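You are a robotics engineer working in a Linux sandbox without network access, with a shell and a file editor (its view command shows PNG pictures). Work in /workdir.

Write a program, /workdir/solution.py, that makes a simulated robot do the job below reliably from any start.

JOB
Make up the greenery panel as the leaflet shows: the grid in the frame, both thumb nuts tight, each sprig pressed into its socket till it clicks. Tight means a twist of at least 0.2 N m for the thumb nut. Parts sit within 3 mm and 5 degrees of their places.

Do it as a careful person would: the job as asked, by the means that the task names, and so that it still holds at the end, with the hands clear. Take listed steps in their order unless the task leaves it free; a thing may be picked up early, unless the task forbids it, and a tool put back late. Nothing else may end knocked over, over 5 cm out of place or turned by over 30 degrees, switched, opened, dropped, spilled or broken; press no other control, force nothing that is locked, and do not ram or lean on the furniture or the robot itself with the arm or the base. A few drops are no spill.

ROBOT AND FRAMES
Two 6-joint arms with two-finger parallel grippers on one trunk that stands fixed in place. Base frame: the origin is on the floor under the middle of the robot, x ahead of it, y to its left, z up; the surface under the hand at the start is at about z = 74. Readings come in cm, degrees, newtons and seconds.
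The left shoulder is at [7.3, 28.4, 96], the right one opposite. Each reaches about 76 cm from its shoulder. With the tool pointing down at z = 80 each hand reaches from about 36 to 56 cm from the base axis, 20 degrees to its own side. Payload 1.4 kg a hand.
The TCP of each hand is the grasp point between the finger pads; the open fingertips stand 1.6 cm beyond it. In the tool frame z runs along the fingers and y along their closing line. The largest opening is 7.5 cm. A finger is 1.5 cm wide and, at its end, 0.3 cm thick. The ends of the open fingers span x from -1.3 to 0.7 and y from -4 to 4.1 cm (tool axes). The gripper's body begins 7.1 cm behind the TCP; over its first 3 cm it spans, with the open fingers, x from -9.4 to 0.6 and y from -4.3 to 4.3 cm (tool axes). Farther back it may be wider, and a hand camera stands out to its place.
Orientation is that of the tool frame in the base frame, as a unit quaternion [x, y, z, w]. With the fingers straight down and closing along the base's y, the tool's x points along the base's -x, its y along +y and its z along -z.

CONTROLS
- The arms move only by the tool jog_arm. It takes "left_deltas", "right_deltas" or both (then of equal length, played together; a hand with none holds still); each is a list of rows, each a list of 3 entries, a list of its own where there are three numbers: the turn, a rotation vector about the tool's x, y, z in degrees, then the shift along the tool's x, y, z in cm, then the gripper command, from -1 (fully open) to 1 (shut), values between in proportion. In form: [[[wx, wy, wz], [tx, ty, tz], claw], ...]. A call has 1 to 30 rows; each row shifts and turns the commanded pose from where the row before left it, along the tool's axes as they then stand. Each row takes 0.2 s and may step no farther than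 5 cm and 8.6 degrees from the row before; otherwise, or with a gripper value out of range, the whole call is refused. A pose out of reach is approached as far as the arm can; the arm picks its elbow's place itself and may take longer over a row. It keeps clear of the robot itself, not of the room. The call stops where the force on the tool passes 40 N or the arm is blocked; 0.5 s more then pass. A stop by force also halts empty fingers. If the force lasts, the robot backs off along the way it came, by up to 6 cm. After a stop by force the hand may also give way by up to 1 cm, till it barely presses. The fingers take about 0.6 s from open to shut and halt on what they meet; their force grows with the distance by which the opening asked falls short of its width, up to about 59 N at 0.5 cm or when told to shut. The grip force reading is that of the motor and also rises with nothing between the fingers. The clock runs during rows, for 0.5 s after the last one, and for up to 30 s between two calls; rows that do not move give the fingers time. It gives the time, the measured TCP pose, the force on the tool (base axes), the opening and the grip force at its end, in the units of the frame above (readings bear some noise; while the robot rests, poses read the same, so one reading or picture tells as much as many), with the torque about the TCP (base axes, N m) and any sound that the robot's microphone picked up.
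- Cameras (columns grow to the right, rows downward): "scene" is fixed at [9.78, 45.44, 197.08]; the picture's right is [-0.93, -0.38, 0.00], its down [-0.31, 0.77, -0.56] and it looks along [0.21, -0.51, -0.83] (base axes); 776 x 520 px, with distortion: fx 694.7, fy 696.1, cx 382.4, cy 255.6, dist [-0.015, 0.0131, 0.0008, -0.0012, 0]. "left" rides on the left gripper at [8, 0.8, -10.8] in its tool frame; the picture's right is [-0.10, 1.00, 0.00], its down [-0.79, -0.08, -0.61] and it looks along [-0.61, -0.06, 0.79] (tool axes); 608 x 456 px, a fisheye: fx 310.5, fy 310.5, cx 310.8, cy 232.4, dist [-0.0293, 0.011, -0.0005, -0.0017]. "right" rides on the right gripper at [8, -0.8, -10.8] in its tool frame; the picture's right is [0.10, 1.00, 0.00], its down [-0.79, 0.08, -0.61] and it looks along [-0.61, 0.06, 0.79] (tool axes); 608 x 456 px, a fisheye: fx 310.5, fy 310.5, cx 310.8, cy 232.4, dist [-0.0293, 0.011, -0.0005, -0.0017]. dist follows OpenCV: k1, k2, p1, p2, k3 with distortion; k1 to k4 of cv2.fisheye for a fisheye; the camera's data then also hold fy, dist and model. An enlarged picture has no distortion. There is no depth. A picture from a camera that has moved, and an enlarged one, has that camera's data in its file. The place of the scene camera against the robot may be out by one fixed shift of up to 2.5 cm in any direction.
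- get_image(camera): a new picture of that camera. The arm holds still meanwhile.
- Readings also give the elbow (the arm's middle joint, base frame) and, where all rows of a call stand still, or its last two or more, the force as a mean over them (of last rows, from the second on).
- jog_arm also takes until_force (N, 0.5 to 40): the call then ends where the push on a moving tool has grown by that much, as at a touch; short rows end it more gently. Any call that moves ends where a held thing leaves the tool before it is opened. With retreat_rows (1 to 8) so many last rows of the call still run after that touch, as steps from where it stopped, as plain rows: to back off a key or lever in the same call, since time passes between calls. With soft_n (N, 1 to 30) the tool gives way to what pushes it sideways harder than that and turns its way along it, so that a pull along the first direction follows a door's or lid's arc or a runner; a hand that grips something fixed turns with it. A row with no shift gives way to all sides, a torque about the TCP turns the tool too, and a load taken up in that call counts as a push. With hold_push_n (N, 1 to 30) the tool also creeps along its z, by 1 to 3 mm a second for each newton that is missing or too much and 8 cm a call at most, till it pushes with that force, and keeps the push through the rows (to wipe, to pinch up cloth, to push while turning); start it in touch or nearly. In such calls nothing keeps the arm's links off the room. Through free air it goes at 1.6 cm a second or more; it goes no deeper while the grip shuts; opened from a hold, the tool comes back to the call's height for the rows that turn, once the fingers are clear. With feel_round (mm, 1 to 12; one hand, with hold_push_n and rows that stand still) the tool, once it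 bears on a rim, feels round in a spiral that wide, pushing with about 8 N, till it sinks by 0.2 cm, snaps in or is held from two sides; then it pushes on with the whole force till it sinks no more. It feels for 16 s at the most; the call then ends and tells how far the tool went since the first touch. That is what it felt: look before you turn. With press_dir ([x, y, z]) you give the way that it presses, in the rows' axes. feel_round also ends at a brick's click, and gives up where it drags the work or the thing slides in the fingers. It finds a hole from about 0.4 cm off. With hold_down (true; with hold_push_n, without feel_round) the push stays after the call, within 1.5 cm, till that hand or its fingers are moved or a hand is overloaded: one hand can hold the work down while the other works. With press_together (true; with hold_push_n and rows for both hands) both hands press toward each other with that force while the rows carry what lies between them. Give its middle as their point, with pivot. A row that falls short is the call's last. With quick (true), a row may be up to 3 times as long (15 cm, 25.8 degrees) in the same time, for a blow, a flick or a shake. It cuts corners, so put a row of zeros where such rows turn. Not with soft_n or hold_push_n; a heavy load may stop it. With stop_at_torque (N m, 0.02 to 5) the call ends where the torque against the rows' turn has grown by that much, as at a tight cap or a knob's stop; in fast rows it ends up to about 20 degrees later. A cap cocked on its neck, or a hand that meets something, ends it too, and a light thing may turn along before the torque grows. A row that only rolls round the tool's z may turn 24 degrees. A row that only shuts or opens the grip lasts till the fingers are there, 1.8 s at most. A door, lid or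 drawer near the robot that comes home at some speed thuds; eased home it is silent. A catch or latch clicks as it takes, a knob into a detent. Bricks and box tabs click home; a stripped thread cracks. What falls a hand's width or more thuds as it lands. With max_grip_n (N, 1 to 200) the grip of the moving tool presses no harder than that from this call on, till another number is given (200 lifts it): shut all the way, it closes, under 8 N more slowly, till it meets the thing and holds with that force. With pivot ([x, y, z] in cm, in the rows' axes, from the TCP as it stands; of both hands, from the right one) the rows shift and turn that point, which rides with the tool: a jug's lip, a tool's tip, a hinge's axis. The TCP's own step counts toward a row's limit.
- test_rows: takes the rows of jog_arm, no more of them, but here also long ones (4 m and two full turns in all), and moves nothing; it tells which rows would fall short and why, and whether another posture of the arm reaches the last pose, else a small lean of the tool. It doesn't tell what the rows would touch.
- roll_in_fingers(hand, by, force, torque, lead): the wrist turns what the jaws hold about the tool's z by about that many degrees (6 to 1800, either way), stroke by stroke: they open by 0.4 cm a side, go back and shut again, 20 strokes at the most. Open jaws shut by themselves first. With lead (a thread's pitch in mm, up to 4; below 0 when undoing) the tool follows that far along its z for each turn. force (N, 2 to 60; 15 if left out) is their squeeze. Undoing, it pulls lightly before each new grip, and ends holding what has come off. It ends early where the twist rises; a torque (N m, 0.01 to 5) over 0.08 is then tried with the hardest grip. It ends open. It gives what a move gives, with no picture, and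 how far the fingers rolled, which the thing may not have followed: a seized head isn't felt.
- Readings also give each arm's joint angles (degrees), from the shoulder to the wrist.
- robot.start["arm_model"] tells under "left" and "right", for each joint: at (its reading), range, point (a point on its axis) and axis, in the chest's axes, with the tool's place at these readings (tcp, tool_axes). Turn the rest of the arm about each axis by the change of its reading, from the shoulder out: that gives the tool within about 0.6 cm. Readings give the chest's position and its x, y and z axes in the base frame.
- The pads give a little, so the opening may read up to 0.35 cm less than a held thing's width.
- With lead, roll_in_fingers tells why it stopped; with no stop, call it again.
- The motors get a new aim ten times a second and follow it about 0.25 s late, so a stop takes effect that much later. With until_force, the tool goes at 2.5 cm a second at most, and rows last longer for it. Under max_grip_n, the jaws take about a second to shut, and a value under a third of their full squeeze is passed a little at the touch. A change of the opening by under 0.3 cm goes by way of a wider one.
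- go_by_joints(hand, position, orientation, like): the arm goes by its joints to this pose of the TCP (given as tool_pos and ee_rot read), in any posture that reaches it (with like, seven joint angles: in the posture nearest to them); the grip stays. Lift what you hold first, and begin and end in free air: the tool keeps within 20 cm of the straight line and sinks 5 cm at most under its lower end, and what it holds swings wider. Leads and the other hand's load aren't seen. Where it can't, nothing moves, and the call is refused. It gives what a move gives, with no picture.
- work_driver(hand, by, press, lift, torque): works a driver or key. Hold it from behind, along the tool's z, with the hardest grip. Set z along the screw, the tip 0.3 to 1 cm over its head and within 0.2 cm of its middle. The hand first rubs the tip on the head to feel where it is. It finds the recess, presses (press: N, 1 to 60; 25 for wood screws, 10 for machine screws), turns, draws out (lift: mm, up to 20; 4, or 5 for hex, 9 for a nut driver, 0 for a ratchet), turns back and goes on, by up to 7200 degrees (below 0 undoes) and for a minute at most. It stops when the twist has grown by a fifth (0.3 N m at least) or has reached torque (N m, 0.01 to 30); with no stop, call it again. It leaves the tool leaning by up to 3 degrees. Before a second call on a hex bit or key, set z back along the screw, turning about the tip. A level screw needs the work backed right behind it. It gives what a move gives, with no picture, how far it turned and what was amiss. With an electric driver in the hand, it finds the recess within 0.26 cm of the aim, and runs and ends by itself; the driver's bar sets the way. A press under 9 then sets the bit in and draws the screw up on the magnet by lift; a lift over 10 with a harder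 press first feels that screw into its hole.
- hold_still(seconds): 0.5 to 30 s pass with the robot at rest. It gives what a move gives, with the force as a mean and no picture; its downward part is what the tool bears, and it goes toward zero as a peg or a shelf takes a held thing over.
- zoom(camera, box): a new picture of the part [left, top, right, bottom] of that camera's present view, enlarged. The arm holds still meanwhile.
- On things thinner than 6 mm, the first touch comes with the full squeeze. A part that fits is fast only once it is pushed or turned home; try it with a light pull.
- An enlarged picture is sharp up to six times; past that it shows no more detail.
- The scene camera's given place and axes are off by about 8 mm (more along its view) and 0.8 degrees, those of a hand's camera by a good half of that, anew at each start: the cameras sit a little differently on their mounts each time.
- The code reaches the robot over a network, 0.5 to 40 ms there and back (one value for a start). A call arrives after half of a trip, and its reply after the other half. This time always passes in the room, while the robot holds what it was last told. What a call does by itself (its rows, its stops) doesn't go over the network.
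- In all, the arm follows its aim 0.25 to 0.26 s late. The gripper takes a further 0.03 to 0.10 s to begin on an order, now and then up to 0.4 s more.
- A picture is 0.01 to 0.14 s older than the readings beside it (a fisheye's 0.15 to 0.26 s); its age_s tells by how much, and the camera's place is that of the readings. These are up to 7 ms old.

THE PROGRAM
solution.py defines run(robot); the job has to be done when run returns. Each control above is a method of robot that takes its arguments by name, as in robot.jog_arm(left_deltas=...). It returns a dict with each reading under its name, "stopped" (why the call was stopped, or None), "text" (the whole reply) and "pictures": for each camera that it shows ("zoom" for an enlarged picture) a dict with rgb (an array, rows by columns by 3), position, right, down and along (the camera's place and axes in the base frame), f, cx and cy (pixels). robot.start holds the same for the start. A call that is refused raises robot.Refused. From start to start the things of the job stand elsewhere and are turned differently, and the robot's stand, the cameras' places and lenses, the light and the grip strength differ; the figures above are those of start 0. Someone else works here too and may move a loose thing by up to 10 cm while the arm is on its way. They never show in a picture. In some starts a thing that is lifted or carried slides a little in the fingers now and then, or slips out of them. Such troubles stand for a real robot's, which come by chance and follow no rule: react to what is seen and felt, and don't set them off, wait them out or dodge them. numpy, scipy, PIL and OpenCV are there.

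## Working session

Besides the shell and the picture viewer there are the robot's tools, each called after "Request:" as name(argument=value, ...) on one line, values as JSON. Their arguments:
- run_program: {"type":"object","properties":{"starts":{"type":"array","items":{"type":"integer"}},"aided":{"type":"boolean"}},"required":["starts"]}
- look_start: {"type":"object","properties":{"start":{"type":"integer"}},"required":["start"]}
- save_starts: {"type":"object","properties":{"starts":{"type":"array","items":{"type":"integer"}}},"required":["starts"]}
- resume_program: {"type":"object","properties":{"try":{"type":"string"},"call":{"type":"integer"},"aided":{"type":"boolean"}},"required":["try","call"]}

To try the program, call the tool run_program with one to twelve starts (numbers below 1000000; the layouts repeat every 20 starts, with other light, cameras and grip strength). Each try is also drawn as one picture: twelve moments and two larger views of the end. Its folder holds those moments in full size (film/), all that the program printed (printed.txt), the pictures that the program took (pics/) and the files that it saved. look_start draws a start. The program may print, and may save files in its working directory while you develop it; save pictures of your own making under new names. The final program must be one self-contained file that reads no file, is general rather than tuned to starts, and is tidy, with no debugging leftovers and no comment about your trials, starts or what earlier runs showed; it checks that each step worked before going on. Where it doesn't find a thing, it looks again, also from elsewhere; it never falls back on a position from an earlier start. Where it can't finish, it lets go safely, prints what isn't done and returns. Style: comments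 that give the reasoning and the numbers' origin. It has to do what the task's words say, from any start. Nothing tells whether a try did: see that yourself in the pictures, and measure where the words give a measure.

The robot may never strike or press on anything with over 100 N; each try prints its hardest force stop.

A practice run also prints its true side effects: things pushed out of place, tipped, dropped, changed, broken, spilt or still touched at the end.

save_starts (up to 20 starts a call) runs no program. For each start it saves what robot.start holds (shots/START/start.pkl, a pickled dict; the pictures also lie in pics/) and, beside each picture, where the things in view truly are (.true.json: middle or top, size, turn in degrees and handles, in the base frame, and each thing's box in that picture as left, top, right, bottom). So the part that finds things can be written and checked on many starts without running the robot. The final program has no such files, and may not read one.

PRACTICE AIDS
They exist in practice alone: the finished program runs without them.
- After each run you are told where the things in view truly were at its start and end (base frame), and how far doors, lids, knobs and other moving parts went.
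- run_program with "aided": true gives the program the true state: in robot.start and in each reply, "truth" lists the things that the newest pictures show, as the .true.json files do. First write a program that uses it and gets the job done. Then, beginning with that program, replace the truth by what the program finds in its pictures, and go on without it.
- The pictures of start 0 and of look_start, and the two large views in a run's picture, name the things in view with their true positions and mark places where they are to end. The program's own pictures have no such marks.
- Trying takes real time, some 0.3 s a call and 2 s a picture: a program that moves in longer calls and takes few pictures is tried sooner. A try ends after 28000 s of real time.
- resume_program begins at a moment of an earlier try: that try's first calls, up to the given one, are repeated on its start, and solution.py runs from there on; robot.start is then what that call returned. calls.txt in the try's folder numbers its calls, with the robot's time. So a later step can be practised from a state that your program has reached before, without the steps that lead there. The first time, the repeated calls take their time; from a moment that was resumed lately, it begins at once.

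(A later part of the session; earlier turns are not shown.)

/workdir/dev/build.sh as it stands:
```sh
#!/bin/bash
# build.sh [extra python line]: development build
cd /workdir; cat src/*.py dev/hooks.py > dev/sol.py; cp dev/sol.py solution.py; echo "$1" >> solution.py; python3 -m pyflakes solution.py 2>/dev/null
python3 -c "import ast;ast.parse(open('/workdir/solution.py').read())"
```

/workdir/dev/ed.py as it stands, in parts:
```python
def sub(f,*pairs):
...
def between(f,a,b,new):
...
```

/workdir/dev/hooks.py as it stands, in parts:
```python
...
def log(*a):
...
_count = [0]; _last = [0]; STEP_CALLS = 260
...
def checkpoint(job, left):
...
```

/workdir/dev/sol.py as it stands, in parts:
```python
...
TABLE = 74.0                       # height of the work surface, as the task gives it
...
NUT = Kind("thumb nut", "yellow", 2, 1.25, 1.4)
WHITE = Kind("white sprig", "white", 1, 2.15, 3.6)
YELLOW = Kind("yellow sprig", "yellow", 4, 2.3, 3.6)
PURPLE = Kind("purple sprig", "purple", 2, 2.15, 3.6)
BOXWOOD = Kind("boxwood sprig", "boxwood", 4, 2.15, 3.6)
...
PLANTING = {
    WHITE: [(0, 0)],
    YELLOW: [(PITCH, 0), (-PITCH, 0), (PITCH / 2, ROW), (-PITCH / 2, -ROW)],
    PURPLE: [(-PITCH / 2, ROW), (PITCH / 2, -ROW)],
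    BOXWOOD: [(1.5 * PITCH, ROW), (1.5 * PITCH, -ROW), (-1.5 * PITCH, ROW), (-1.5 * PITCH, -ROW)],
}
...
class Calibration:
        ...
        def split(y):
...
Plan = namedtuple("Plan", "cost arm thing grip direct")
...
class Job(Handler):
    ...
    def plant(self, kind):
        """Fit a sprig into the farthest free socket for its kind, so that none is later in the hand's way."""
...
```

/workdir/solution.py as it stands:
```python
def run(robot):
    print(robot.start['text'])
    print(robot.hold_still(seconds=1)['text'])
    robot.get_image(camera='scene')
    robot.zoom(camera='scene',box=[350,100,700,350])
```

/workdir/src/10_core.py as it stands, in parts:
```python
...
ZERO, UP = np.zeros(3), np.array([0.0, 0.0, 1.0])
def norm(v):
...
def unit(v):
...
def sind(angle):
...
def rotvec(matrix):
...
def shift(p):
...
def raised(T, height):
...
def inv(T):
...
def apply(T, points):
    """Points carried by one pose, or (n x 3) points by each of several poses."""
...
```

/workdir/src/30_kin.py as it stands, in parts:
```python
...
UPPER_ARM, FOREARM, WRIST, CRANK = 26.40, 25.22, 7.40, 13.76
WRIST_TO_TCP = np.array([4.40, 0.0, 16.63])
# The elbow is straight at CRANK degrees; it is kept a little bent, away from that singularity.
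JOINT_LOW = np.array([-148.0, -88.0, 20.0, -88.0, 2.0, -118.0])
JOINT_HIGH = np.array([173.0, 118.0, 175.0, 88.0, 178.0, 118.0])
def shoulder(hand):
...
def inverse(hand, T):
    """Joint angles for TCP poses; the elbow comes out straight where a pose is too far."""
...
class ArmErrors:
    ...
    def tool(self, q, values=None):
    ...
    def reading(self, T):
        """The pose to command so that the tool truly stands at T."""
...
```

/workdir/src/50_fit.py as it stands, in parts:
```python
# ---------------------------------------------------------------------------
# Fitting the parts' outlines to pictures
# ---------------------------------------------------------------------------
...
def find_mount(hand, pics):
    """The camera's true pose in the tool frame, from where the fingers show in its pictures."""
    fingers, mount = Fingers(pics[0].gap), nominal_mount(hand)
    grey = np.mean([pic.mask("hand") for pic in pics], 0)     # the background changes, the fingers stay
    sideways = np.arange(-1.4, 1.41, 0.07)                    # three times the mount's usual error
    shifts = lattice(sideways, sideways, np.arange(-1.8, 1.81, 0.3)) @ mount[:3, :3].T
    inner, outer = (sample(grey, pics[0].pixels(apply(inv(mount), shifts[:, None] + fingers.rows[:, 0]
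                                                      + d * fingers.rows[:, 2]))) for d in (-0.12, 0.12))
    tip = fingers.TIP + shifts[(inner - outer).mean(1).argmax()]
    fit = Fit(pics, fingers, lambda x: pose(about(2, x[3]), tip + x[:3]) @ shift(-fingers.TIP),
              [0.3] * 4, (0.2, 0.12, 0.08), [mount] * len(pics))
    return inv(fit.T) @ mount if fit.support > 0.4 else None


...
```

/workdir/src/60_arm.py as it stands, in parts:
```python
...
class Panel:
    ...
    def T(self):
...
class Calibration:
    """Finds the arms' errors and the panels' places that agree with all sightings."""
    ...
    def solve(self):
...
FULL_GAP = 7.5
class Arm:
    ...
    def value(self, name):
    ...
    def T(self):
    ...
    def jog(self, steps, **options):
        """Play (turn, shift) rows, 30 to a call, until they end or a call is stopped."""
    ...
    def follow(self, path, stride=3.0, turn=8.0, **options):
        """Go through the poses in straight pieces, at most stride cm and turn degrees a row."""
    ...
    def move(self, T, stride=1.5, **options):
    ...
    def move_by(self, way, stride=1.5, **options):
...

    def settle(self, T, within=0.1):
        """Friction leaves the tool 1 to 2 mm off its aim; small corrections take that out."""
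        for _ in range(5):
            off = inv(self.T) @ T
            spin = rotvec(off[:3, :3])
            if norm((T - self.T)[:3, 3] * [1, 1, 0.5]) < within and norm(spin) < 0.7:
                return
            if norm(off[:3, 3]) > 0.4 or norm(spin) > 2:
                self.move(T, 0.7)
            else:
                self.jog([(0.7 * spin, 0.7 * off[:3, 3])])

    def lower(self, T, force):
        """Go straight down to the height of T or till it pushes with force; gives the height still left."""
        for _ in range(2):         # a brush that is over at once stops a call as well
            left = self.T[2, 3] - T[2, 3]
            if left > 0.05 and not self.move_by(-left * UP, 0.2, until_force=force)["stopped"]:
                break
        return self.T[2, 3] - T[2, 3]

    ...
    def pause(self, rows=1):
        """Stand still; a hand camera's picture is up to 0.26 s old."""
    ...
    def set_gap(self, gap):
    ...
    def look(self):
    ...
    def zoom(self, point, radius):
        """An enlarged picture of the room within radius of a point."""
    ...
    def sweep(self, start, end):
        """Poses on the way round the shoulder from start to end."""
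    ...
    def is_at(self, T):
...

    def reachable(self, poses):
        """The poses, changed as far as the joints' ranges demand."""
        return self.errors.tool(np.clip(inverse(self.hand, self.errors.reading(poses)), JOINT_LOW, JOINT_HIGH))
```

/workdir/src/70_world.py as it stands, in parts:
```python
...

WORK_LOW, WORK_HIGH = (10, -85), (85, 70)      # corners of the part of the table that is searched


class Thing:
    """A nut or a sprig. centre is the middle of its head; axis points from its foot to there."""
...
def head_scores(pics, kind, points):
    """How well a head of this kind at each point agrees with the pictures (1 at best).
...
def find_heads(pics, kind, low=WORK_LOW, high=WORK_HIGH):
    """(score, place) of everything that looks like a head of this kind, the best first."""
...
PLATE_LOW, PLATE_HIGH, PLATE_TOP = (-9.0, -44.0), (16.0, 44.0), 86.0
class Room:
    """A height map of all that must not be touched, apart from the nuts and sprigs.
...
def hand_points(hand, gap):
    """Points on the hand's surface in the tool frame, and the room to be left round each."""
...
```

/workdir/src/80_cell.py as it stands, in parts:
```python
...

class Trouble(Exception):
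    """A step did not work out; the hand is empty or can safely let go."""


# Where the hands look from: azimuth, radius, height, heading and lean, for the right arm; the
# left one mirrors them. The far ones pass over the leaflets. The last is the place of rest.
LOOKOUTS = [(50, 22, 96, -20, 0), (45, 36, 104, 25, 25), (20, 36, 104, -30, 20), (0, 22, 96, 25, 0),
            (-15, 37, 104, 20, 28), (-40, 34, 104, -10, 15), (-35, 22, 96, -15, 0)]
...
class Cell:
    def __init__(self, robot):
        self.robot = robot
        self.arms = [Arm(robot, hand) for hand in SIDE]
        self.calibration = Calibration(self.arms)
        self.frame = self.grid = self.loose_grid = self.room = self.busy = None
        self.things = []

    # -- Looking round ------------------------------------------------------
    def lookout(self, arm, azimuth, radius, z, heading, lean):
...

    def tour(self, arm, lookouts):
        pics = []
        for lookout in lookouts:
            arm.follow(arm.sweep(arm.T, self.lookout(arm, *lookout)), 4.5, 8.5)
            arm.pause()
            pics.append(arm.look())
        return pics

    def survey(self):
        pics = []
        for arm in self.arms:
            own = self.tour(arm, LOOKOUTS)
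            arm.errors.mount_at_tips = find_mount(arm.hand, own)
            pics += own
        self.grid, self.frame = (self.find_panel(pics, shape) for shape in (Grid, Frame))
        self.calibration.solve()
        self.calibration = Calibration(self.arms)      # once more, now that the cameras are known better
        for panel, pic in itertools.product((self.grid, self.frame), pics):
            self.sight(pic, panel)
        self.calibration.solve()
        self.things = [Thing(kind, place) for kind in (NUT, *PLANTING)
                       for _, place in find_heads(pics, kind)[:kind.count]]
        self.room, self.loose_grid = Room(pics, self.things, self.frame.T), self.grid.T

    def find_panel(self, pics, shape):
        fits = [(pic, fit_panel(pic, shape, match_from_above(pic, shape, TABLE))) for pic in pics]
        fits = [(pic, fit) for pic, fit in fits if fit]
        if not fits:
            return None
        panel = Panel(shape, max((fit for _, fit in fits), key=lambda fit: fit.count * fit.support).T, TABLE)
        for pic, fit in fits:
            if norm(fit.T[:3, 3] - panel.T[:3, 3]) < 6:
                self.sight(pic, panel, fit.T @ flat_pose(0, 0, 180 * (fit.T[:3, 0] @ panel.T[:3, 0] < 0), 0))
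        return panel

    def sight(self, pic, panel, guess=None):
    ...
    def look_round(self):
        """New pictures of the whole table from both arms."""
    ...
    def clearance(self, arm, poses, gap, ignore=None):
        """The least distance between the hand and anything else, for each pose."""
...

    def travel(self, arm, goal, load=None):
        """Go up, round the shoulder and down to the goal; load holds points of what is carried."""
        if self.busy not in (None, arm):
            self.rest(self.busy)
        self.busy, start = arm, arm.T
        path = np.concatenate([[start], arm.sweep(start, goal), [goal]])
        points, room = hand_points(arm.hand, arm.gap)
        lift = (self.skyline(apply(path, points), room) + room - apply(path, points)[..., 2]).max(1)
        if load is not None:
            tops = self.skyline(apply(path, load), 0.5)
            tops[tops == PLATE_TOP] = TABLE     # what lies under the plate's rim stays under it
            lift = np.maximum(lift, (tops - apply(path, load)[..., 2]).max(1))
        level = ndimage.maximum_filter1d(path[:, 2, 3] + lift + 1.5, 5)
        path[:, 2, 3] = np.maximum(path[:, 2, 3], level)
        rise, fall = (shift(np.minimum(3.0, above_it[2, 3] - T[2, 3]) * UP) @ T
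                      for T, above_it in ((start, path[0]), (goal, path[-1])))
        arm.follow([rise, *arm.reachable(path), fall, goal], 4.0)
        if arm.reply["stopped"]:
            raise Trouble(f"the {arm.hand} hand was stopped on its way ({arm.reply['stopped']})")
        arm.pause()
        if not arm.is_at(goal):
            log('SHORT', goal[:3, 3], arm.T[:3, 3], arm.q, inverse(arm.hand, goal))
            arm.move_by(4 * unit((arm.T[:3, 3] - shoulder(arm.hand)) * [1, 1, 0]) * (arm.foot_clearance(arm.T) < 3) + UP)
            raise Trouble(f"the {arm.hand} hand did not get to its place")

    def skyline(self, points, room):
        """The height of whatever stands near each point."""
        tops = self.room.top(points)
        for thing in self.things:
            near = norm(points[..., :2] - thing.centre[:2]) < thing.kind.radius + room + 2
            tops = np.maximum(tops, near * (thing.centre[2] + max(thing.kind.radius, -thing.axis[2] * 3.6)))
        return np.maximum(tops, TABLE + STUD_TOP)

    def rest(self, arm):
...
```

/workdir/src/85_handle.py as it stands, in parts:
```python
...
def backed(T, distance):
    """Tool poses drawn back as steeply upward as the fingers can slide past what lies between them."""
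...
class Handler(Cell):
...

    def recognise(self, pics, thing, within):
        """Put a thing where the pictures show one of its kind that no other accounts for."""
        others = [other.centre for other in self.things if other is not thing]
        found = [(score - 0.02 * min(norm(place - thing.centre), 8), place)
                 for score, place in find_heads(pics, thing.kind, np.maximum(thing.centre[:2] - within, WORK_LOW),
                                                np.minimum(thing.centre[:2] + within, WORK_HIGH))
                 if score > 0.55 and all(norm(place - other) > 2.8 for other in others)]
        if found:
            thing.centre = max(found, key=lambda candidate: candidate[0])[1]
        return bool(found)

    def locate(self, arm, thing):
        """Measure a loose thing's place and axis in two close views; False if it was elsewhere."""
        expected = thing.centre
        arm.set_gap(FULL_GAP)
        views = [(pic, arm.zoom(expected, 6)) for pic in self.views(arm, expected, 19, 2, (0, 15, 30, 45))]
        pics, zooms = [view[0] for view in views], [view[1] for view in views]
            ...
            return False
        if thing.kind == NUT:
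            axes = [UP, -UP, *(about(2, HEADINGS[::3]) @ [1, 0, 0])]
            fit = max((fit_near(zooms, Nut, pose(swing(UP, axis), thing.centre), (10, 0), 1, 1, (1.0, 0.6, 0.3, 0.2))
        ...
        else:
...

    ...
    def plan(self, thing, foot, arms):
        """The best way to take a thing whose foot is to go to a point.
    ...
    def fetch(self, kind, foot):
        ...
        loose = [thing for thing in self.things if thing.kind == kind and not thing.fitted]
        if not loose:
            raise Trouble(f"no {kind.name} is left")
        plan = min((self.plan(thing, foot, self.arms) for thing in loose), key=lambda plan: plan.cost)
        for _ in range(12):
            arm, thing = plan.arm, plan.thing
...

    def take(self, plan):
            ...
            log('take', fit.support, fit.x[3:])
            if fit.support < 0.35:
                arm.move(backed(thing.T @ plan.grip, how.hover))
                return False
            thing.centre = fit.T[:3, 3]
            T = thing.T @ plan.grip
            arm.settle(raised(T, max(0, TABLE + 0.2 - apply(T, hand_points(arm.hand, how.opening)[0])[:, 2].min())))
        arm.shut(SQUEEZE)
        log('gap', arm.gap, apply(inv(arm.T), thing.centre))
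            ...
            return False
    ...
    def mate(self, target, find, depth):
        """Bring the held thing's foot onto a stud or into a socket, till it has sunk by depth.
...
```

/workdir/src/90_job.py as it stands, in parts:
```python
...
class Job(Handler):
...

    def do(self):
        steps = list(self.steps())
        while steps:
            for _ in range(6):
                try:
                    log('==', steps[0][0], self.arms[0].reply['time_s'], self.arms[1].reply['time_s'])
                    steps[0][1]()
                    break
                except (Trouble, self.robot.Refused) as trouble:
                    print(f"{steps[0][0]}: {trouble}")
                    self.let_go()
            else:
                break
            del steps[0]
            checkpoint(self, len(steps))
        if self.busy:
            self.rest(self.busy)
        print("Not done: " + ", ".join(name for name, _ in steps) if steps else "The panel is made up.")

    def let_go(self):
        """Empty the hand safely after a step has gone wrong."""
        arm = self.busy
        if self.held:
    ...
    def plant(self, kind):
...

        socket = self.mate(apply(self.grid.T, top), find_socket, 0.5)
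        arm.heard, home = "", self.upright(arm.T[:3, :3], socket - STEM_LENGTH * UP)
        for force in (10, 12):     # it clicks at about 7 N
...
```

```bash
cd /workdir; python3 dev/lay.py | grep -v '^==' | cut -c1-420 | cat -n | sed 's/^ *//' | awk '{ $1=$1-1; print }' ; cd dev; cat > e1.py <<'E'
from ed import *
sub('30_kin.py',
'''# The elbow is straight at CRANK degrees; it is kept a little bent, away from that singularity.
JOINT_LOW = np.array([-148.0, -88.0, 20.0,''',
'''# The elbow is straight at CRANK degrees. It is kept 22 degrees from there, as the lever by which
# joint friction shows as a force on the tool goes to nothing in a straight arm.
JOINT_LOW = np.array([-148.0, -88.0, 36.0,''')
between('60_arm.py','    def reachable(self, poses):',None,'''    def reachable(self, poses):
        """The poses, drawn in toward the shoulder and tilted as far as the joints' ranges demand."""
        inward = unit((shoulder(self.hand) - poses[:, :3, 3]) * [1, 1, 0])
        for _ in range(40):
            q = inverse(self.hand, self.errors.reading(poses))
            too_far = q[:, 2:3] < JOINT_LOW[2]
            if not too_far.any():
                break
            poses = shift(0.4 * too_far * inward) @ poses
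        return self.errors.tool(np.clip(q, JOINT_LOW, JOINT_HIGH))

    def shy(self):
        """Back away upward and toward the middle of the arm's reach: nothing stands there."""
        offset = (self.T[:3, 3] - shoulder(self.hand)) * [1, 1, 0]
        self.move_by(np.clip(32 - norm(offset), -4, 4) * unit(offset) + 3 * UP, 1.0)


''')
between('80_cell.py','    def travel(self','    def skyline(','''    def travel(self, arm, goal, load=None):
        """Go up, round the shoulder and down to the goal; load holds points of what is carried."""
        if self.busy not in (None, arm):
            self.rest(self.busy)
        self.busy, start = arm, arm.T
        path = np.concatenate([[start], arm.sweep(start, goal), [goal]])
        points, room = hand_points(arm.hand, arm.gap)
        for spread in (5, 1, 1):       # keeping within reach moves the hand over other things
            lift = (self.skyline(apply(path, points), room) + room - apply(path, points)[..., 2]).max(1)
            if load is not None:
                tops = self.skyline(apply(path, load), 0.5)
                tops[tops == PLATE_TOP] = TABLE     # what lies under the plate's rim stays under it
                lift = np.maximum(lift, (tops - apply(path, load)[..., 2]).max(1))
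            path[:, 2, 3] = np.maximum(path[:, 2, 3], ndimage.maximum_filter1d(path[:, 2, 3] + lift + 1.5, spread))
            path = arm.reachable(path)
        rise, fall = (raised(T, min(3.0, above_it[2, 3] - T[2, 3])) for T, above_it in ((start, path[0]), (goal, path[-1])))
        log_path(self, arm, path)
        arm.follow([rise, *path, fall, goal], 4.0)
        if arm.reply["stopped"] or arm.pause()["stopped"] or not arm.is_at(goal):
            log('SHORT', goal[:3, 3], arm.T[:3, 3], arm.q, inverse(arm.hand, goal))
            arm.shy()
            raise Trouble(f"the {arm.hand} hand did not get to its place")

''')
between('80_cell.py','    def tour(self','    def find_panel(','''    def tour(self, arm):
        """A picture from each lookout. The hand is turned a little differently on each tour."""
        pics, self.tours = [], self.tours + 1
        for azimuth, radius, z, heading, lean in LOOKOUTS:
            goal = self.lookout(arm, azimuth, radius, z, heading + 20 * sind(50 * max(self.tours - 2, 0)), lean)
            arm.follow(arm.reachable(arm.sweep(arm.T, goal)), 4.5, 8.5)
            arm.pause()
            pics.append(arm.look())
        return pics

    def survey(self):
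        """Look over the table, calibrate cameras and arms, and note where everything stands."""
        pics, self.calibration = [], Calibration(self.arms)
        for arm in sorted(self.arms, key=lambda arm: abs(arm.T[1, 3])):     # the one in the middle makes way
            own = self.tour(arm)
            arm.errors.mount_at_tips = find_mount(arm.hand, own)
            pics += own
        self.grid, self.frame = (self.find_panel(pics, shape) for shape in (Grid, Frame))
        self.calibration.solve()
        self.calibration = Calibration(self.arms)      # once more, now that the cameras are known better
        for panel, pic in itertools.product((self.grid, self.frame), pics):
            self.sight(pic, panel)
        self.calibration.solve()
        self.things = [Thing(kind, place) for kind in (NUT, *PLANTING)
                       for score, place in find_heads(pics, kind)[:kind.count] if score > LIKELY]
        log_heads(pics)
        self.room, self.loose_grid = Room(pics, self.things, self.frame.T), self.grid.T

''')
sub('80_cell.py','''        if not fits:
            return None
''','''        if not fits:
            raise Trouble(f"the {shape.__name__.lower()} is nowhere to be seen")
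''','self.tour(arm, LOOKOUTS)','self.tour(arm)','self.things = []\n','self.things, self.tours = [], 0\n',
'''class Trouble(Exception):
    """A step did not work out; the hand is empty or can safely let go."""


''','')
sub('10_core.py','''# ---------------------------------------------------------------------------
# Geometry''','''
class Trouble(Exception):
    """A step did not work out; the hand is empty or can safely let go."""


# ---------------------------------------------------------------------------
# Geometry''')
sub('50_fit.py','''    return inv(fit.T) @ mount if fit.support > 0.4 else None
''','''    if fit.support < 0.4:
        raise Trouble(f"the {hand} camera does not show its fingers")
    return inv(fit.T) @ mount
''')
sub('70_world.py','''is searched
''','''is searched
LIKELY, CERTAIN = 0.55, 0.75                   # values of head_scores
''')
between('85_handle.py','    def recognise(','        if thing.kind == NUT:\n            axes','''    def recognise(self, pics, thing, within, least=LIKELY):
        """Put a thing where the pictures show one of its kind that no other accounts for."""
        others = [other.centre for other in self.things if other is not thing]
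        found = [(score - 0.02 * min(norm(place - thing.centre), 8), place)
                 for score, place in find_heads(pics, thing.kind, np.maximum(thing.centre[:2] - within, WORK_LOW),
                                                np.minimum(thing.centre[:2] + within, WORK_HIGH))
                 if score > least and all(norm(place - other) > 2.8 for other in others)]
        if found:
            thing.centre = max(found, key=lambda candidate: candidate[0])[1]
        return bool(found)

    def search(self, thing):
        if not self.recognise(self.look_round(), thing, np.inf):
            raise Trouble(f"a {thing.kind.name} is nowhere to be seen")
        return thing

    def locate(self, arm, thing):
        """Measure a loose thing's place and axis in two close views; False if it was elsewhere."""
        expected = thing.centre
        arm.set_gap(FULL_GAP)
        views = [(pic, arm.zoom(expected, 6)) for pic in self.views(arm, expected, 19, 2, (0, 15, 30, 45))]
        pics, zooms = [view[0] for view in views], [view[1] for view in views]
        if not self.recognise(pics, thing, 13):
            self.search(thing)
            return False
        for other in self.things:      # someone may have moved a neighbour, by up to 10 cm
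            if not other.fitted and 0 < norm(other.centre - thing.centre) < 16:
                if head_scores(pics, other.kind, other.centre[None])[0] < 0.2:
                    self.recognise(pics, other, 11, CERTAIN)
        if norm((thing.centre - expected)[:2]) > 2.2:
            log('MOVED', expected, thing.centre)
            return False
''')
sub('85_handle.py','''        if not loose:
            raise Trouble(f"no {kind.name} is left")
''','''        if not loose:
            loose = [self.search(Thing(kind, foot))]
            self.things += loose
''','''            arm.settle(raised(T, max(0, TABLE + 0.2 - apply(T, hand_points(arm.hand, how.opening)[0])[:, 2].min())))
''','''            T = raised(T, max(0, TABLE + 0.2 - apply(T, hand_points(arm.hand, how.opening)[0])[:, 2].min()))
            if fit.support < 0.35 or not arm.settle(T):
                arm.move(backed(T, how.hover))
                return False
''','''            if fit.support < 0.35:
                arm.move(backed(thing.T @ plan.grip, how.hover))
                return False
''','')
between('60_arm.py','    def settle(','    def lower(','''    def settle(self, T, within=0.1):
        """Go to T; small corrections take out the 1 to 2 mm that friction leaves. False if something is in the way."""
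        for _ in range(5):
            off = inv(self.T) @ T
            spin = rotvec(off[:3, :3])
            if norm((T - self.T)[:3, 3] * [1, 1, 0.5]) < within and norm(spin) < 0.7:
                break
            if norm(off[:3, 3]) > 0.4 or norm(spin) > 2:
                self.move(T, 0.7)
            else:
                self.jog([(0.7 * spin, 0.7 * off[:3, 3])])
            if self.reply["stopped"] or not self.is_at(T):
                log('BLOCKED', (self.T - T)[:3, 3], self.value('wrist_force'))
                return False
        return True

''')
between('90_job.py','    def do(self):','    def let_go(','''    def do(self):
        steps = list(self.steps())
        while steps and self.attempt(*steps[0], 6):
            del steps[0]
            checkpoint(self, len(steps))
        if self.busy:
            self.attempt("drawing back", partial(self.rest, self.busy), 3)
        print("Not done: " + ", ".join(name for name, _ in steps) if steps else "The panel is made up.")

    def attempt(self, name, step, times):
        for _ in range(times):
            try:
                log('==', name, self.arms[0].reply['time_s'], self.arms[1].reply['time_s'])
                step()
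                return True
            except (Trouble, self.robot.Refused) as trouble:
                print(f"{name}: {trouble}")
                log('TROUBLE', trouble)
                self.let_go()
        return False

''')
sub('90_job.py','''        socket = self.mate(apply(self.grid.T, top), find_socket, 0.5)
        arm.heard, home = "", self.upright''','''        arm.heard = ""
        socket = self.mate(apply(self.grid.T, top), find_socket, 0.5)
        home = self.upright''')
E
python3 e1.py; cat >> hooks.py <<'E'
def log_path(job, arm, path):
    c = job.clearance(arm, path, arm.gap).min()
    if c < 0.8: log('PATHCLEAR', _count[0], c)
def log_heads(pics):
    for kind in (NUT, *PLANTING): log('heads', kind.name, np.array([s for s, _ in find_heads(pics, kind)[:kind.count + 2]]))
E
cd ..; dev/build.sh "RESUME='/workdir/runs/019_start25/cp8.pkl'; LIMIT=1; Cell.tours=2"
```

```text
0 box(19,-61,76.7) box(22,-36,76.7) box(43,-56,77.1) box(53,-43,76.7) lat(34,8,74.9 y166) pur(41,-46,76.0 T48) pur(55,-61,76.7) HOLD(35,-53,74.8 y-90) thu(46,-8,75.0) thu(53,-20,75.0) whi(18,-51,76.7) yel(23,-24,76.7) yel(28,-68,76.8 T140) yel(43,-64,76.7) yel(55,-52,76.7)
1 box(27,-51,77.1) box(34,-58,76.7) box(56,-43,76.7) box(58,-58,76.7) lat(37,7,74.9 y-143) pur(36,-43,76.8 T38) pur(49,-59,76.7) HOLD(40,-48,74.8 y-90) thu(21,-46,75.0) thu(57,-31,75.0) wal(44,-23,75.3 y-90) whi(26,-20,76.7) yel(27,-45,77.1) yel(27,-28,76.7) yel(43,-51,77.1) yel(65,-46,76.7)
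2 box(27,-51,77.1) box(35,-58,76.7) box(58,-38,76.7) box(60,-53,76.7) lat(48,14,74.9 y4) pur(25,-59,76.7) pur(48,-59,76.7) HOLD(40,-48,74.8 y-90) thu(26,-17,75.0) thu(27,-30,75.0) whi(36,-42,76.7) yel(22,-45,76.7) yel(24,-37,76.7) yel(31,-24,76.7) yel(58,-46,76.7)
3 box(29,-62,76.7) box(30,-40,76.7) box(30,-28,76.7) box(44,-65,76.7) lat(48,7,74.9 y1) pur(38,-47,76.2 T91) pur(38,-63,76.7) HOLD(45,-53,74.8 y-90) thu(29,-34,75.0) thu(40,-10,75.0) whi(35,-21,76.7) yel(31,-47,76.7) yel(42,-56,77.1) yel(62,-63,76.7) yel(70,-55,76.7)
4 box(32,-36,77.1) box(35,-45,76.7) box(48,-36,77.1) box(48,-30,77.1) lat(48,20,74.9 y-2) pur(43,-30,77.1) pur(46,-44,76.7) HOLD(40,-33,74.8 y-90) thu(28,4,75.0) thu(29,-15,75.0) wal(44,-8,75.3 y-90) whi(24,-23,76.7) yel(24,-38,76.7) yel(32,-26,76.7) yel(38,-36,77.1) yel(57,-36,76.7)
5 box(24,-30,76.7) box(32,-41,77.1) box(45,-32,76.7) box(62,-45,76.7) lat(41,16,74.9 y-1) pur(28,-20,76.7) pur(32,-35,77.1) HOLD(40,-38,74.8 y-90) thu(24,4,75.0) thu(26,-12,75.0) wal(44,-13,75.3 y-90) whi(38,-35,77.1) yel(27,-50,76.7) yel(34,-50,76.7) yel(43,-44,76.7) yel(56,-36,76.7)
6 box(23,-56,76.7) box(32,-49,77.1) box(48,-42,77.1) box(62,-55,76.7) lat(33,10,74.9 y77) pur(32,-42,77.1) pur(43,-42,77.1) thu(28,-11,75.0) thu(31,-34,75.0) whi(32,-56,76.7) yel(25,-35,76.7) yel(30,-24,76.7) yel(39,-58,76.7) yel(52,-54,76.7)
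7 box(44,-45,76.7) box(52,-43,76.7) box(52,-27,76.7) box(53,-36,77.1) lat(47,22,74.9 y-4) pur(30,-42,76.7) pur(71,-39,76.7) HOLD(45,-33,74.8 y-90) thu(32,3,75.0) thu(63,-11,75.0) whi(37,-44,76.7) yel(32,-30,77.1) yel(33,-22,76.7) yel(48,-36,77.1) yel(71,-33,76.7 T135)
8 box(29,-51,76.7) box(36,-52,76.7) box(61,-55,76.7) box(63,-24,76.7) lat(48,14,74.9 y156) pur(44,-55,76.7) pur(48,-40,77.1) HOLD(45,-43,74.8 y-90) thu(28,-7,75.0) thu(32,-16,75.0) wal(49,-18,75.3 y-90) whi(33,-31,76.8 T136) yel(26,-42,76.7) yel(30,-28,76.7) yel(53,-55,76.7) yel(65,-43,76.7)
9 box(23,-39,76.7) box(32,-31,77.1) box(33,-38,76.7) box(51,-34,76.7) lat(39,24,74.9 y7) pur(34,-22,76.7) pur(46,-22,76.7) HOLD(40,-28,74.8 y-90) thu(24,-4,75.0) thu(31,-10,75.0) wal(44,-3,75.3 y-90) whi(42,-39,76.7) yel(25,-28,76.6 T22) yel(43,-31,77.1) yel(54,-25,77.1) yel(66,-25,76.7)
10 box(28,-31,76.7) box(37,-36,77.1) box(53,-36,77.1) box(65,-34,76.7) lat(44,23,74.9 y128) pur(32,-23,76.7) pur(55,-44,76.7) HOLD(45,-33,74.8 y-90) thu(31,1,75.0) thu(36,-14,75.0) wal(49,-8,75.3 y-90) whi(42,-30,77.1) yel(42,-36,77.1) yel(43,-45,76.7) yel(51,-26,76.0 T48) yel(59,-30,77.1)
11 box(32,-59,76.7) box(39,-46,76.2 T90) box(47,-64,76.7) box(53,-56,77.1) lat(46,4,74.9 y134) pur(30,-28,76.7) pur(62,-67,76.7) thu(25,-14,75.0) thu(63,-43,75.0) wal(49,-28,75.3 y-90) whi(54,-65,76.7) yel(32,-41,76.7) yel(33,-20,76.7) yel(42,-56,77.1) yel(65,-57,76.7)
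12 box(34,-42,76.7) box(44,-63,76.7) box(64,-43,76.7) box(68,-55,76.7) lat(42,9,74.9 y-29) pur(30,-21,76.7) pur(66,-64,76.7) HOLD(45,-53,74.8 y-90) thu(36,-22,75.0) thu(42,-10,75.0) wal(49,-28,75.3 y-90) whi(63,-33,76.7) yel(26,-40,76.7) yel(29,-55,76.7) yel(33,-64,76.7) yel(51,-66,76.7)
13 box(26,-23,76.7) box(32,-51,77.1) box(56,-44,76.7) box(58,-33,76.7) lat(48,8,74.9 y-5) pur(30,-42,76.7) pur(37,-58,76.7) HOLD(40,-48,74.8 y-90) thu(29,-31,75.0) thu(30,-7,75.0) whi(39,-42,76.7) yel(28,-59,76.7) yel(38,-51,77.1) yel(55,-61,76.7) yel(55,-54,76.7)
14 box(32,-36,77.1) box(53,-45,76.7) box(60,-27,76.7) box(61,-42,76.7) lat(46,26,74.9 y-106) pur(39,-27,76.7) pur(52,-27,75.7 T57) thu(30,2,75.0) thu(35,8,75.0) whi(31,-45,76.7) yel(28,-23,76.7) yel(44,-45,76.7) yel(44,-39,76.7) yel(74,-34,76.7)
15 box(21,-38,76.7) box(22,-56,77.1) box(34,-62,76.7) box(62,-50,76.7) lat(42,7,74.9 y-88) pur(27,-50,77.1) pur(38,-50,77.1) HOLD(35,-53,74.8 y-90) thu(24,-32,75.0) thu(39,-9,75.0) whi(21,-63,76.7) yel(18,-48,76.7) yel(24,-21,76.7) yel(40,-65,76.7) yel(60,-58,76.7)
16 box(37,-30,77.1) box(44,-37,76.7) box(54,-31,77.1) box(54,-24,77.1) lat(53,33,74.9 y76) pur(43,-24,77.1) pur(63,-7,76.7) thu(31,-14,75.0) thu(32,13,75.0) whi(36,-19,76.8 T136) yel(36,-38,76.7) yel(53,-39,76.7) yel(59,-24,77.1) yel(68,-34,76.7)
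17 box(25,-47,76.7) box(48,-41,77.1) box(48,-35,77.1) box(65,-40,76.7) lat(41,22,74.9 y-13) pur(56,-33,76.7) pur(58,-40,76.7) HOLD(40,-38,74.8 y-90) thu(29,-6,75.0) thu(58,-1,75.0) wal(44,-13,75.3 y-90) whi(40,-31,76.7) yel(25,-31,76.7) yel(28,-21,76.7) yel(34,-47,76.7) yel(52,-49,76.7)
18 box(27,-51,77.1) box(37,-42,76.7) box(48,-45,77.1) box(61,-58,76.7) lat(41,12,74.9 y137) pur(30,-31,76.7) pur(34,-59,76.7) thu(24,-27,75.0) thu(29,-9,75.0) wal(44,-23,75.3 y-90) whi(23,-58,76.7) yel(27,-39,76.7) yel(29,-20,76.7) yel(47,-59,76.7) yel(56,-47,76.7)
19 box(42,-16,76.7) box(52,-14,77.1) box(67,-8,76.7) box(73,-2,76.7) lat(22,49,74.9 y40) pur(32,-0,76.7) pur(55,-1,77.1) thu(24,4,75.0) thu(56,-18,75.0) wal(40,15,75.3 y-45) whi(74,13,76.7) yel(36,-11,76.7) yel(40,-2,76.7 T180) yel(60,-6,77.1) yel(61,-14,76.7)
```

```bash
cd /workdir/dev; cat t7.py; ls; timeout 500 python3 t7.py 2>&1 | tail -60 | cut -c1-200
```

```text
from exp import *
# planner over all layouts with true positions, nominal arms
J,c,z,here=restore('/workdir/runs/012_start1/tight.pkl'); J.held=None
for a in J.arms: a.errors.values[:]=0
class R0:
    def distance(s,p):
        d=np.maximum(np.stack([p[...,0]-15.5,abs(p[...,1])-44,p[...,2]-85],-1),0); return norm(d)
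J.room=R0()
K={'thu':NUT,'whi':WHITE,'yel':YELLOW,'pur':PURPLE,'box':BOXWOOD}
for s in (0,3,7,11,12,14,15,19):
    tr=truth(s); J.things=[]
    for t in tr:
        if 'sprig' in t['name'] and 'holder' not in t['name'] or 'thumb' in t['name']:
            k=K[t['name'][:3]]; J.things.append(Thing(k,np.add(t['centre'],[0,0,.4 if k==NUT else .9])))
    F={0:(39,-28,-90),3:(49,-28,-90),7:(49,-8,-90),11:(49,-28,-90),12:(49,-28,-90),14:(49,-8,-90),15:(39,-28,-90),19:(40,15,-45)}[s]
    G=flat_pose(*F,74.9); print('==',s); t0=time.time()
    jobs=[(NUT,apply(G,[x,0,1.8])) for x in (STUD_X,-STUD_X)]
    for k in PLANTING: jobs+=[(k,p) for p in sorted((apply(G,[*xy,SOCKET_TOP]) for xy in PLANTING[k]),key=lambda p:-norm(p-shoulder('right')))]
    for k,foot in jobs:
        p=min((J.plan(t,foot,J.arms) for t in J.things if t.kind==k and not t.fitted),key=lambda p:p.cost); J.busy=p.arm
        a=-p.grip[2,:3]; o=f'{k.name[:3]}({p.thing.centre[0]:.0f},{p.thing.centre[1]:.0f}) {p.arm.hand[0]} c{p.cost:.1f} l{atan2d(a[0],a[2]):.0f} s{np.degrees(np.arcsin(a[1])):.0f}'+('' if p.direct else ' REGRASP')
        p.thing.fitted=True; p.thing.centre=foot+(.4 if k==NUT else 2.4)*UP
        if k==NUT: st=J.stroke(p.arm,p.thing); o+=f' stroke {8*len(st)-8} l{angle_between(st[0][:3,2],-UP):.0f}'
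        if p.cost>1.5 or k==NUT: print(o,end='; ')
    print(round(time.time()-t0))
__pycache__
base.py
build.sh
e1.py
ed.py
errm.py
exp.py
gridfit.py
hooks.py
lay.py
mont.py
sol.py
t1.py
t2.py
t3.py
t4.py
t5.py
t6.py
t7.py
t8.py
util.py
v.py
== 0
thu(53,-20) r c0.0 l12 s-0 stroke 208 l12; thu(46,-8) r c0.0 l12 s-0 stroke 208 l12; 7
== 3
thu(40,-10) r c0.0 l12 s-0 stroke 208 l12; thu(29,-34) r c0.0 l12 s-0 stroke 208 l12; yel(62,-63) r c2.0 l44 s15; yel(70,-55) r c2.8 l52 s-15; 7
== 7
thu(32,3) r c0.0 l12 s-0 stroke 208 l12; thu(63,-11) r c1.9 l36 s-0 stroke 128 l28; yel(71,-33) r c2.0 l44 s-15; 7
== 11
thu(25,-14) r c0.0 l12 s-0 stroke 208 l12; thu(63,-43) r c1.9 l36 s-0 stroke 208 l12; pur(62,-67) r c2.5 l36 s-30; 7
== 12
thu(36,-22) r c0.0 l12 s-0 stroke 208 l12; thu(42,-10) r c0.0 l12 s-0 stroke 208 l12; pur(66,-64) r c2.8 l52 s-15; 7
== 14
thu(30,2) r c0.0 l12 s-0 stroke 208 l12; thu(35,8) r c1.0 l24 s-0 stroke 128 l28; yel(74,-34) r c2.2 l52 s-0; 7
== 15
thu(24,-32) r c0.0 l12 s-0 stroke 208 l12; thu(39,-9) r c0.0 l12 s-0 stroke 208 l12; 7
== 19
thu(24,4) l c0.0 l12 s-0 stroke 208 l12; thu(56,-18) r c1.9 l36 s-0 stroke 72 l36; whi(74,13) l c3.6 l52 s30; box(73,-2) r c5.9 l60 s45; 9
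```

Request:
resume_program(try="019_start25", call=334)

```text
start 25: the program ran to its end; ended at 578 s after 37 calls; force stops 0; side effects: none; picture: runs/021_start25/film.png
truly, at the start (base frame, cm): lattice grid middle [40.8, 16.5, 74.9], turned -1.0 degrees; thumb nut middle [24.3, 3.8, 75.0], turned 56.0 degrees; thumb nut middle [26.3, -12.1, 75.0], turned -153.0 degrees; boxwood sprig middle [32.1, -41.3, 77.1], turned -90.0 degrees; purple flower sprig middle [27.9, -19.9, 76.7], turned 27.0 degrees; yellow grass sprig middle [27.0, -49.9, 76.7], turned -20.0 degrees; boxwood sprig middle [62.0, -45.2, 76.7], turned 88.0 degrees; yellow grass sprig middle [42.7, -43.6, 76.7], turned -54.0 degrees; white flower sprig middle [37.5, -34.7, 77.1], turned -90.0 degrees; yellow grass sprig middle [56.5, -36.2, 76.7], turned 168.0 degrees; boxwood sprig middle [24.0, -29.7, 76.7], turned 170.0 degrees; yellow grass sprig middle [34.1, -49.7, 76.7], turned 66.0 degrees; purple flower sprig middle [32.1, -34.7, 77.1], turned -90.0 degrees; boxwood sprig middle [44.9, -32.1, 76.7], turned -112.0 degrees; sprig holder middle [40.2, -38.0, 74.8], turned -90.0 degrees; wall frame middle [44.2, -13.0, 75.3], turned -90.0 degrees
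truly, at the end (base frame, cm): lattice grid middle [44.3, -13.1, 75.8], turned -90.0 degrees; thumb nut middle [44.2, -24.2, 76.7], turned -61.0 degrees; thumb nut middle [26.3, -12.1, 75.0], turned -153.0 degrees; boxwood sprig middle [32.1, -41.3, 77.1], turned -90.0 degrees; purple flower sprig middle [27.9, -19.9, 76.7], turned 27.0 degrees; yellow grass sprig middle [44.3, -6.3, 78.3], turned 159.0 degrees; boxwood sprig middle [62.0, -45.2, 76.7], turned 88.0 degrees; yellow grass sprig middle [42.7, -43.6, 76.7], turned -54.0 degrees; white flower sprig middle [44.3, -13.1, 78.3], turned -50.0 degrees; yellow grass sprig middle [44.3, -19.9, 78.3], turned -63.0 degrees; boxwood sprig middle [24.0, -29.7, 76.7], turned 170.0 degrees; yellow grass sprig middle [50.2, -16.5, 78.3], turned -144.0 degrees; purple flower sprig middle [32.1, -34.7, 77.1], turned -90.0 degrees; boxwood sprig middle [44.9, -32.1, 76.7], turned -112.0 degrees; brown box right lid wing middle [27.5, 49.9, 74.1], turned to 0.0 degrees (shut 90.0, open 0.0); brown box lid flap middle [37.2, 40.0, 74.1], turned to 0.0 degrees (shut 90.0, open 0.0)
truly, parts that move: brown box lid flap turns from 90 (shut) to 0 (open) degrees: 0 at the start, 0 to 0 on the way, 0 at the end; brown box right lid wing turns from 90 (shut) to 0 (open) degrees: 0 at the start, 0 to 0 on the way, 0 at the end
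The panel is made up.
```

```bash
cd /workdir/dev; cat >> hooks.py <<'E'
def only(table):
    import os
    s = int(os.getcwd().split('start')[-1]) % 20
    def plant_at(job, kind, xy):
        if not hasattr(job, 'picked'): job.picked = {}
        t = job.picked.setdefault(xy, min((t for t in job.things if t.kind == kind and not t.fitted), key=lambda t: norm(t.centre[:2] - xy)))
        old = Job.plan
        Job.plan = lambda j, thing, *a: old(j, thing, *a) if thing is t else Plan(np.inf, None, thing, None, False)
        try: job.plant(kind)
        finally: Job.plan = old
    def steps(job):
        yield "finding the parts", job.survey
        yield "the grid in the frame", job.seat_grid
        for kind, *xy in table[s]: yield kind.name, partial(plant_at, job, kind, tuple(xy))
    Job.steps = steps
FALLEN = {0: [(YELLOW, 28, -68), (PURPLE, 41, -46)], 3: [(PURPLE, 38, -47)], 7: [(YELLOW, 71, -33)], 8: [(WHITE, 33, -31)], 10: [(YELLOW, 51, -26)],
          11: [(BOXWOOD, 39, -46)], 14: [(PURPLE, 52, -27), (YELLOW, 74, -34)], 16: [(WHITE, 36, -19)], 19: [(YELLOW, 40, -2), (WHITE, 74, 13), (BOXWOOD, 73, -2)], 9: [(YELLOW, 25, -28)]}
E
cd ..; dev/build.sh "only(FALLEN); STEP_CALLS=170"
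```

```text
(no output)
```

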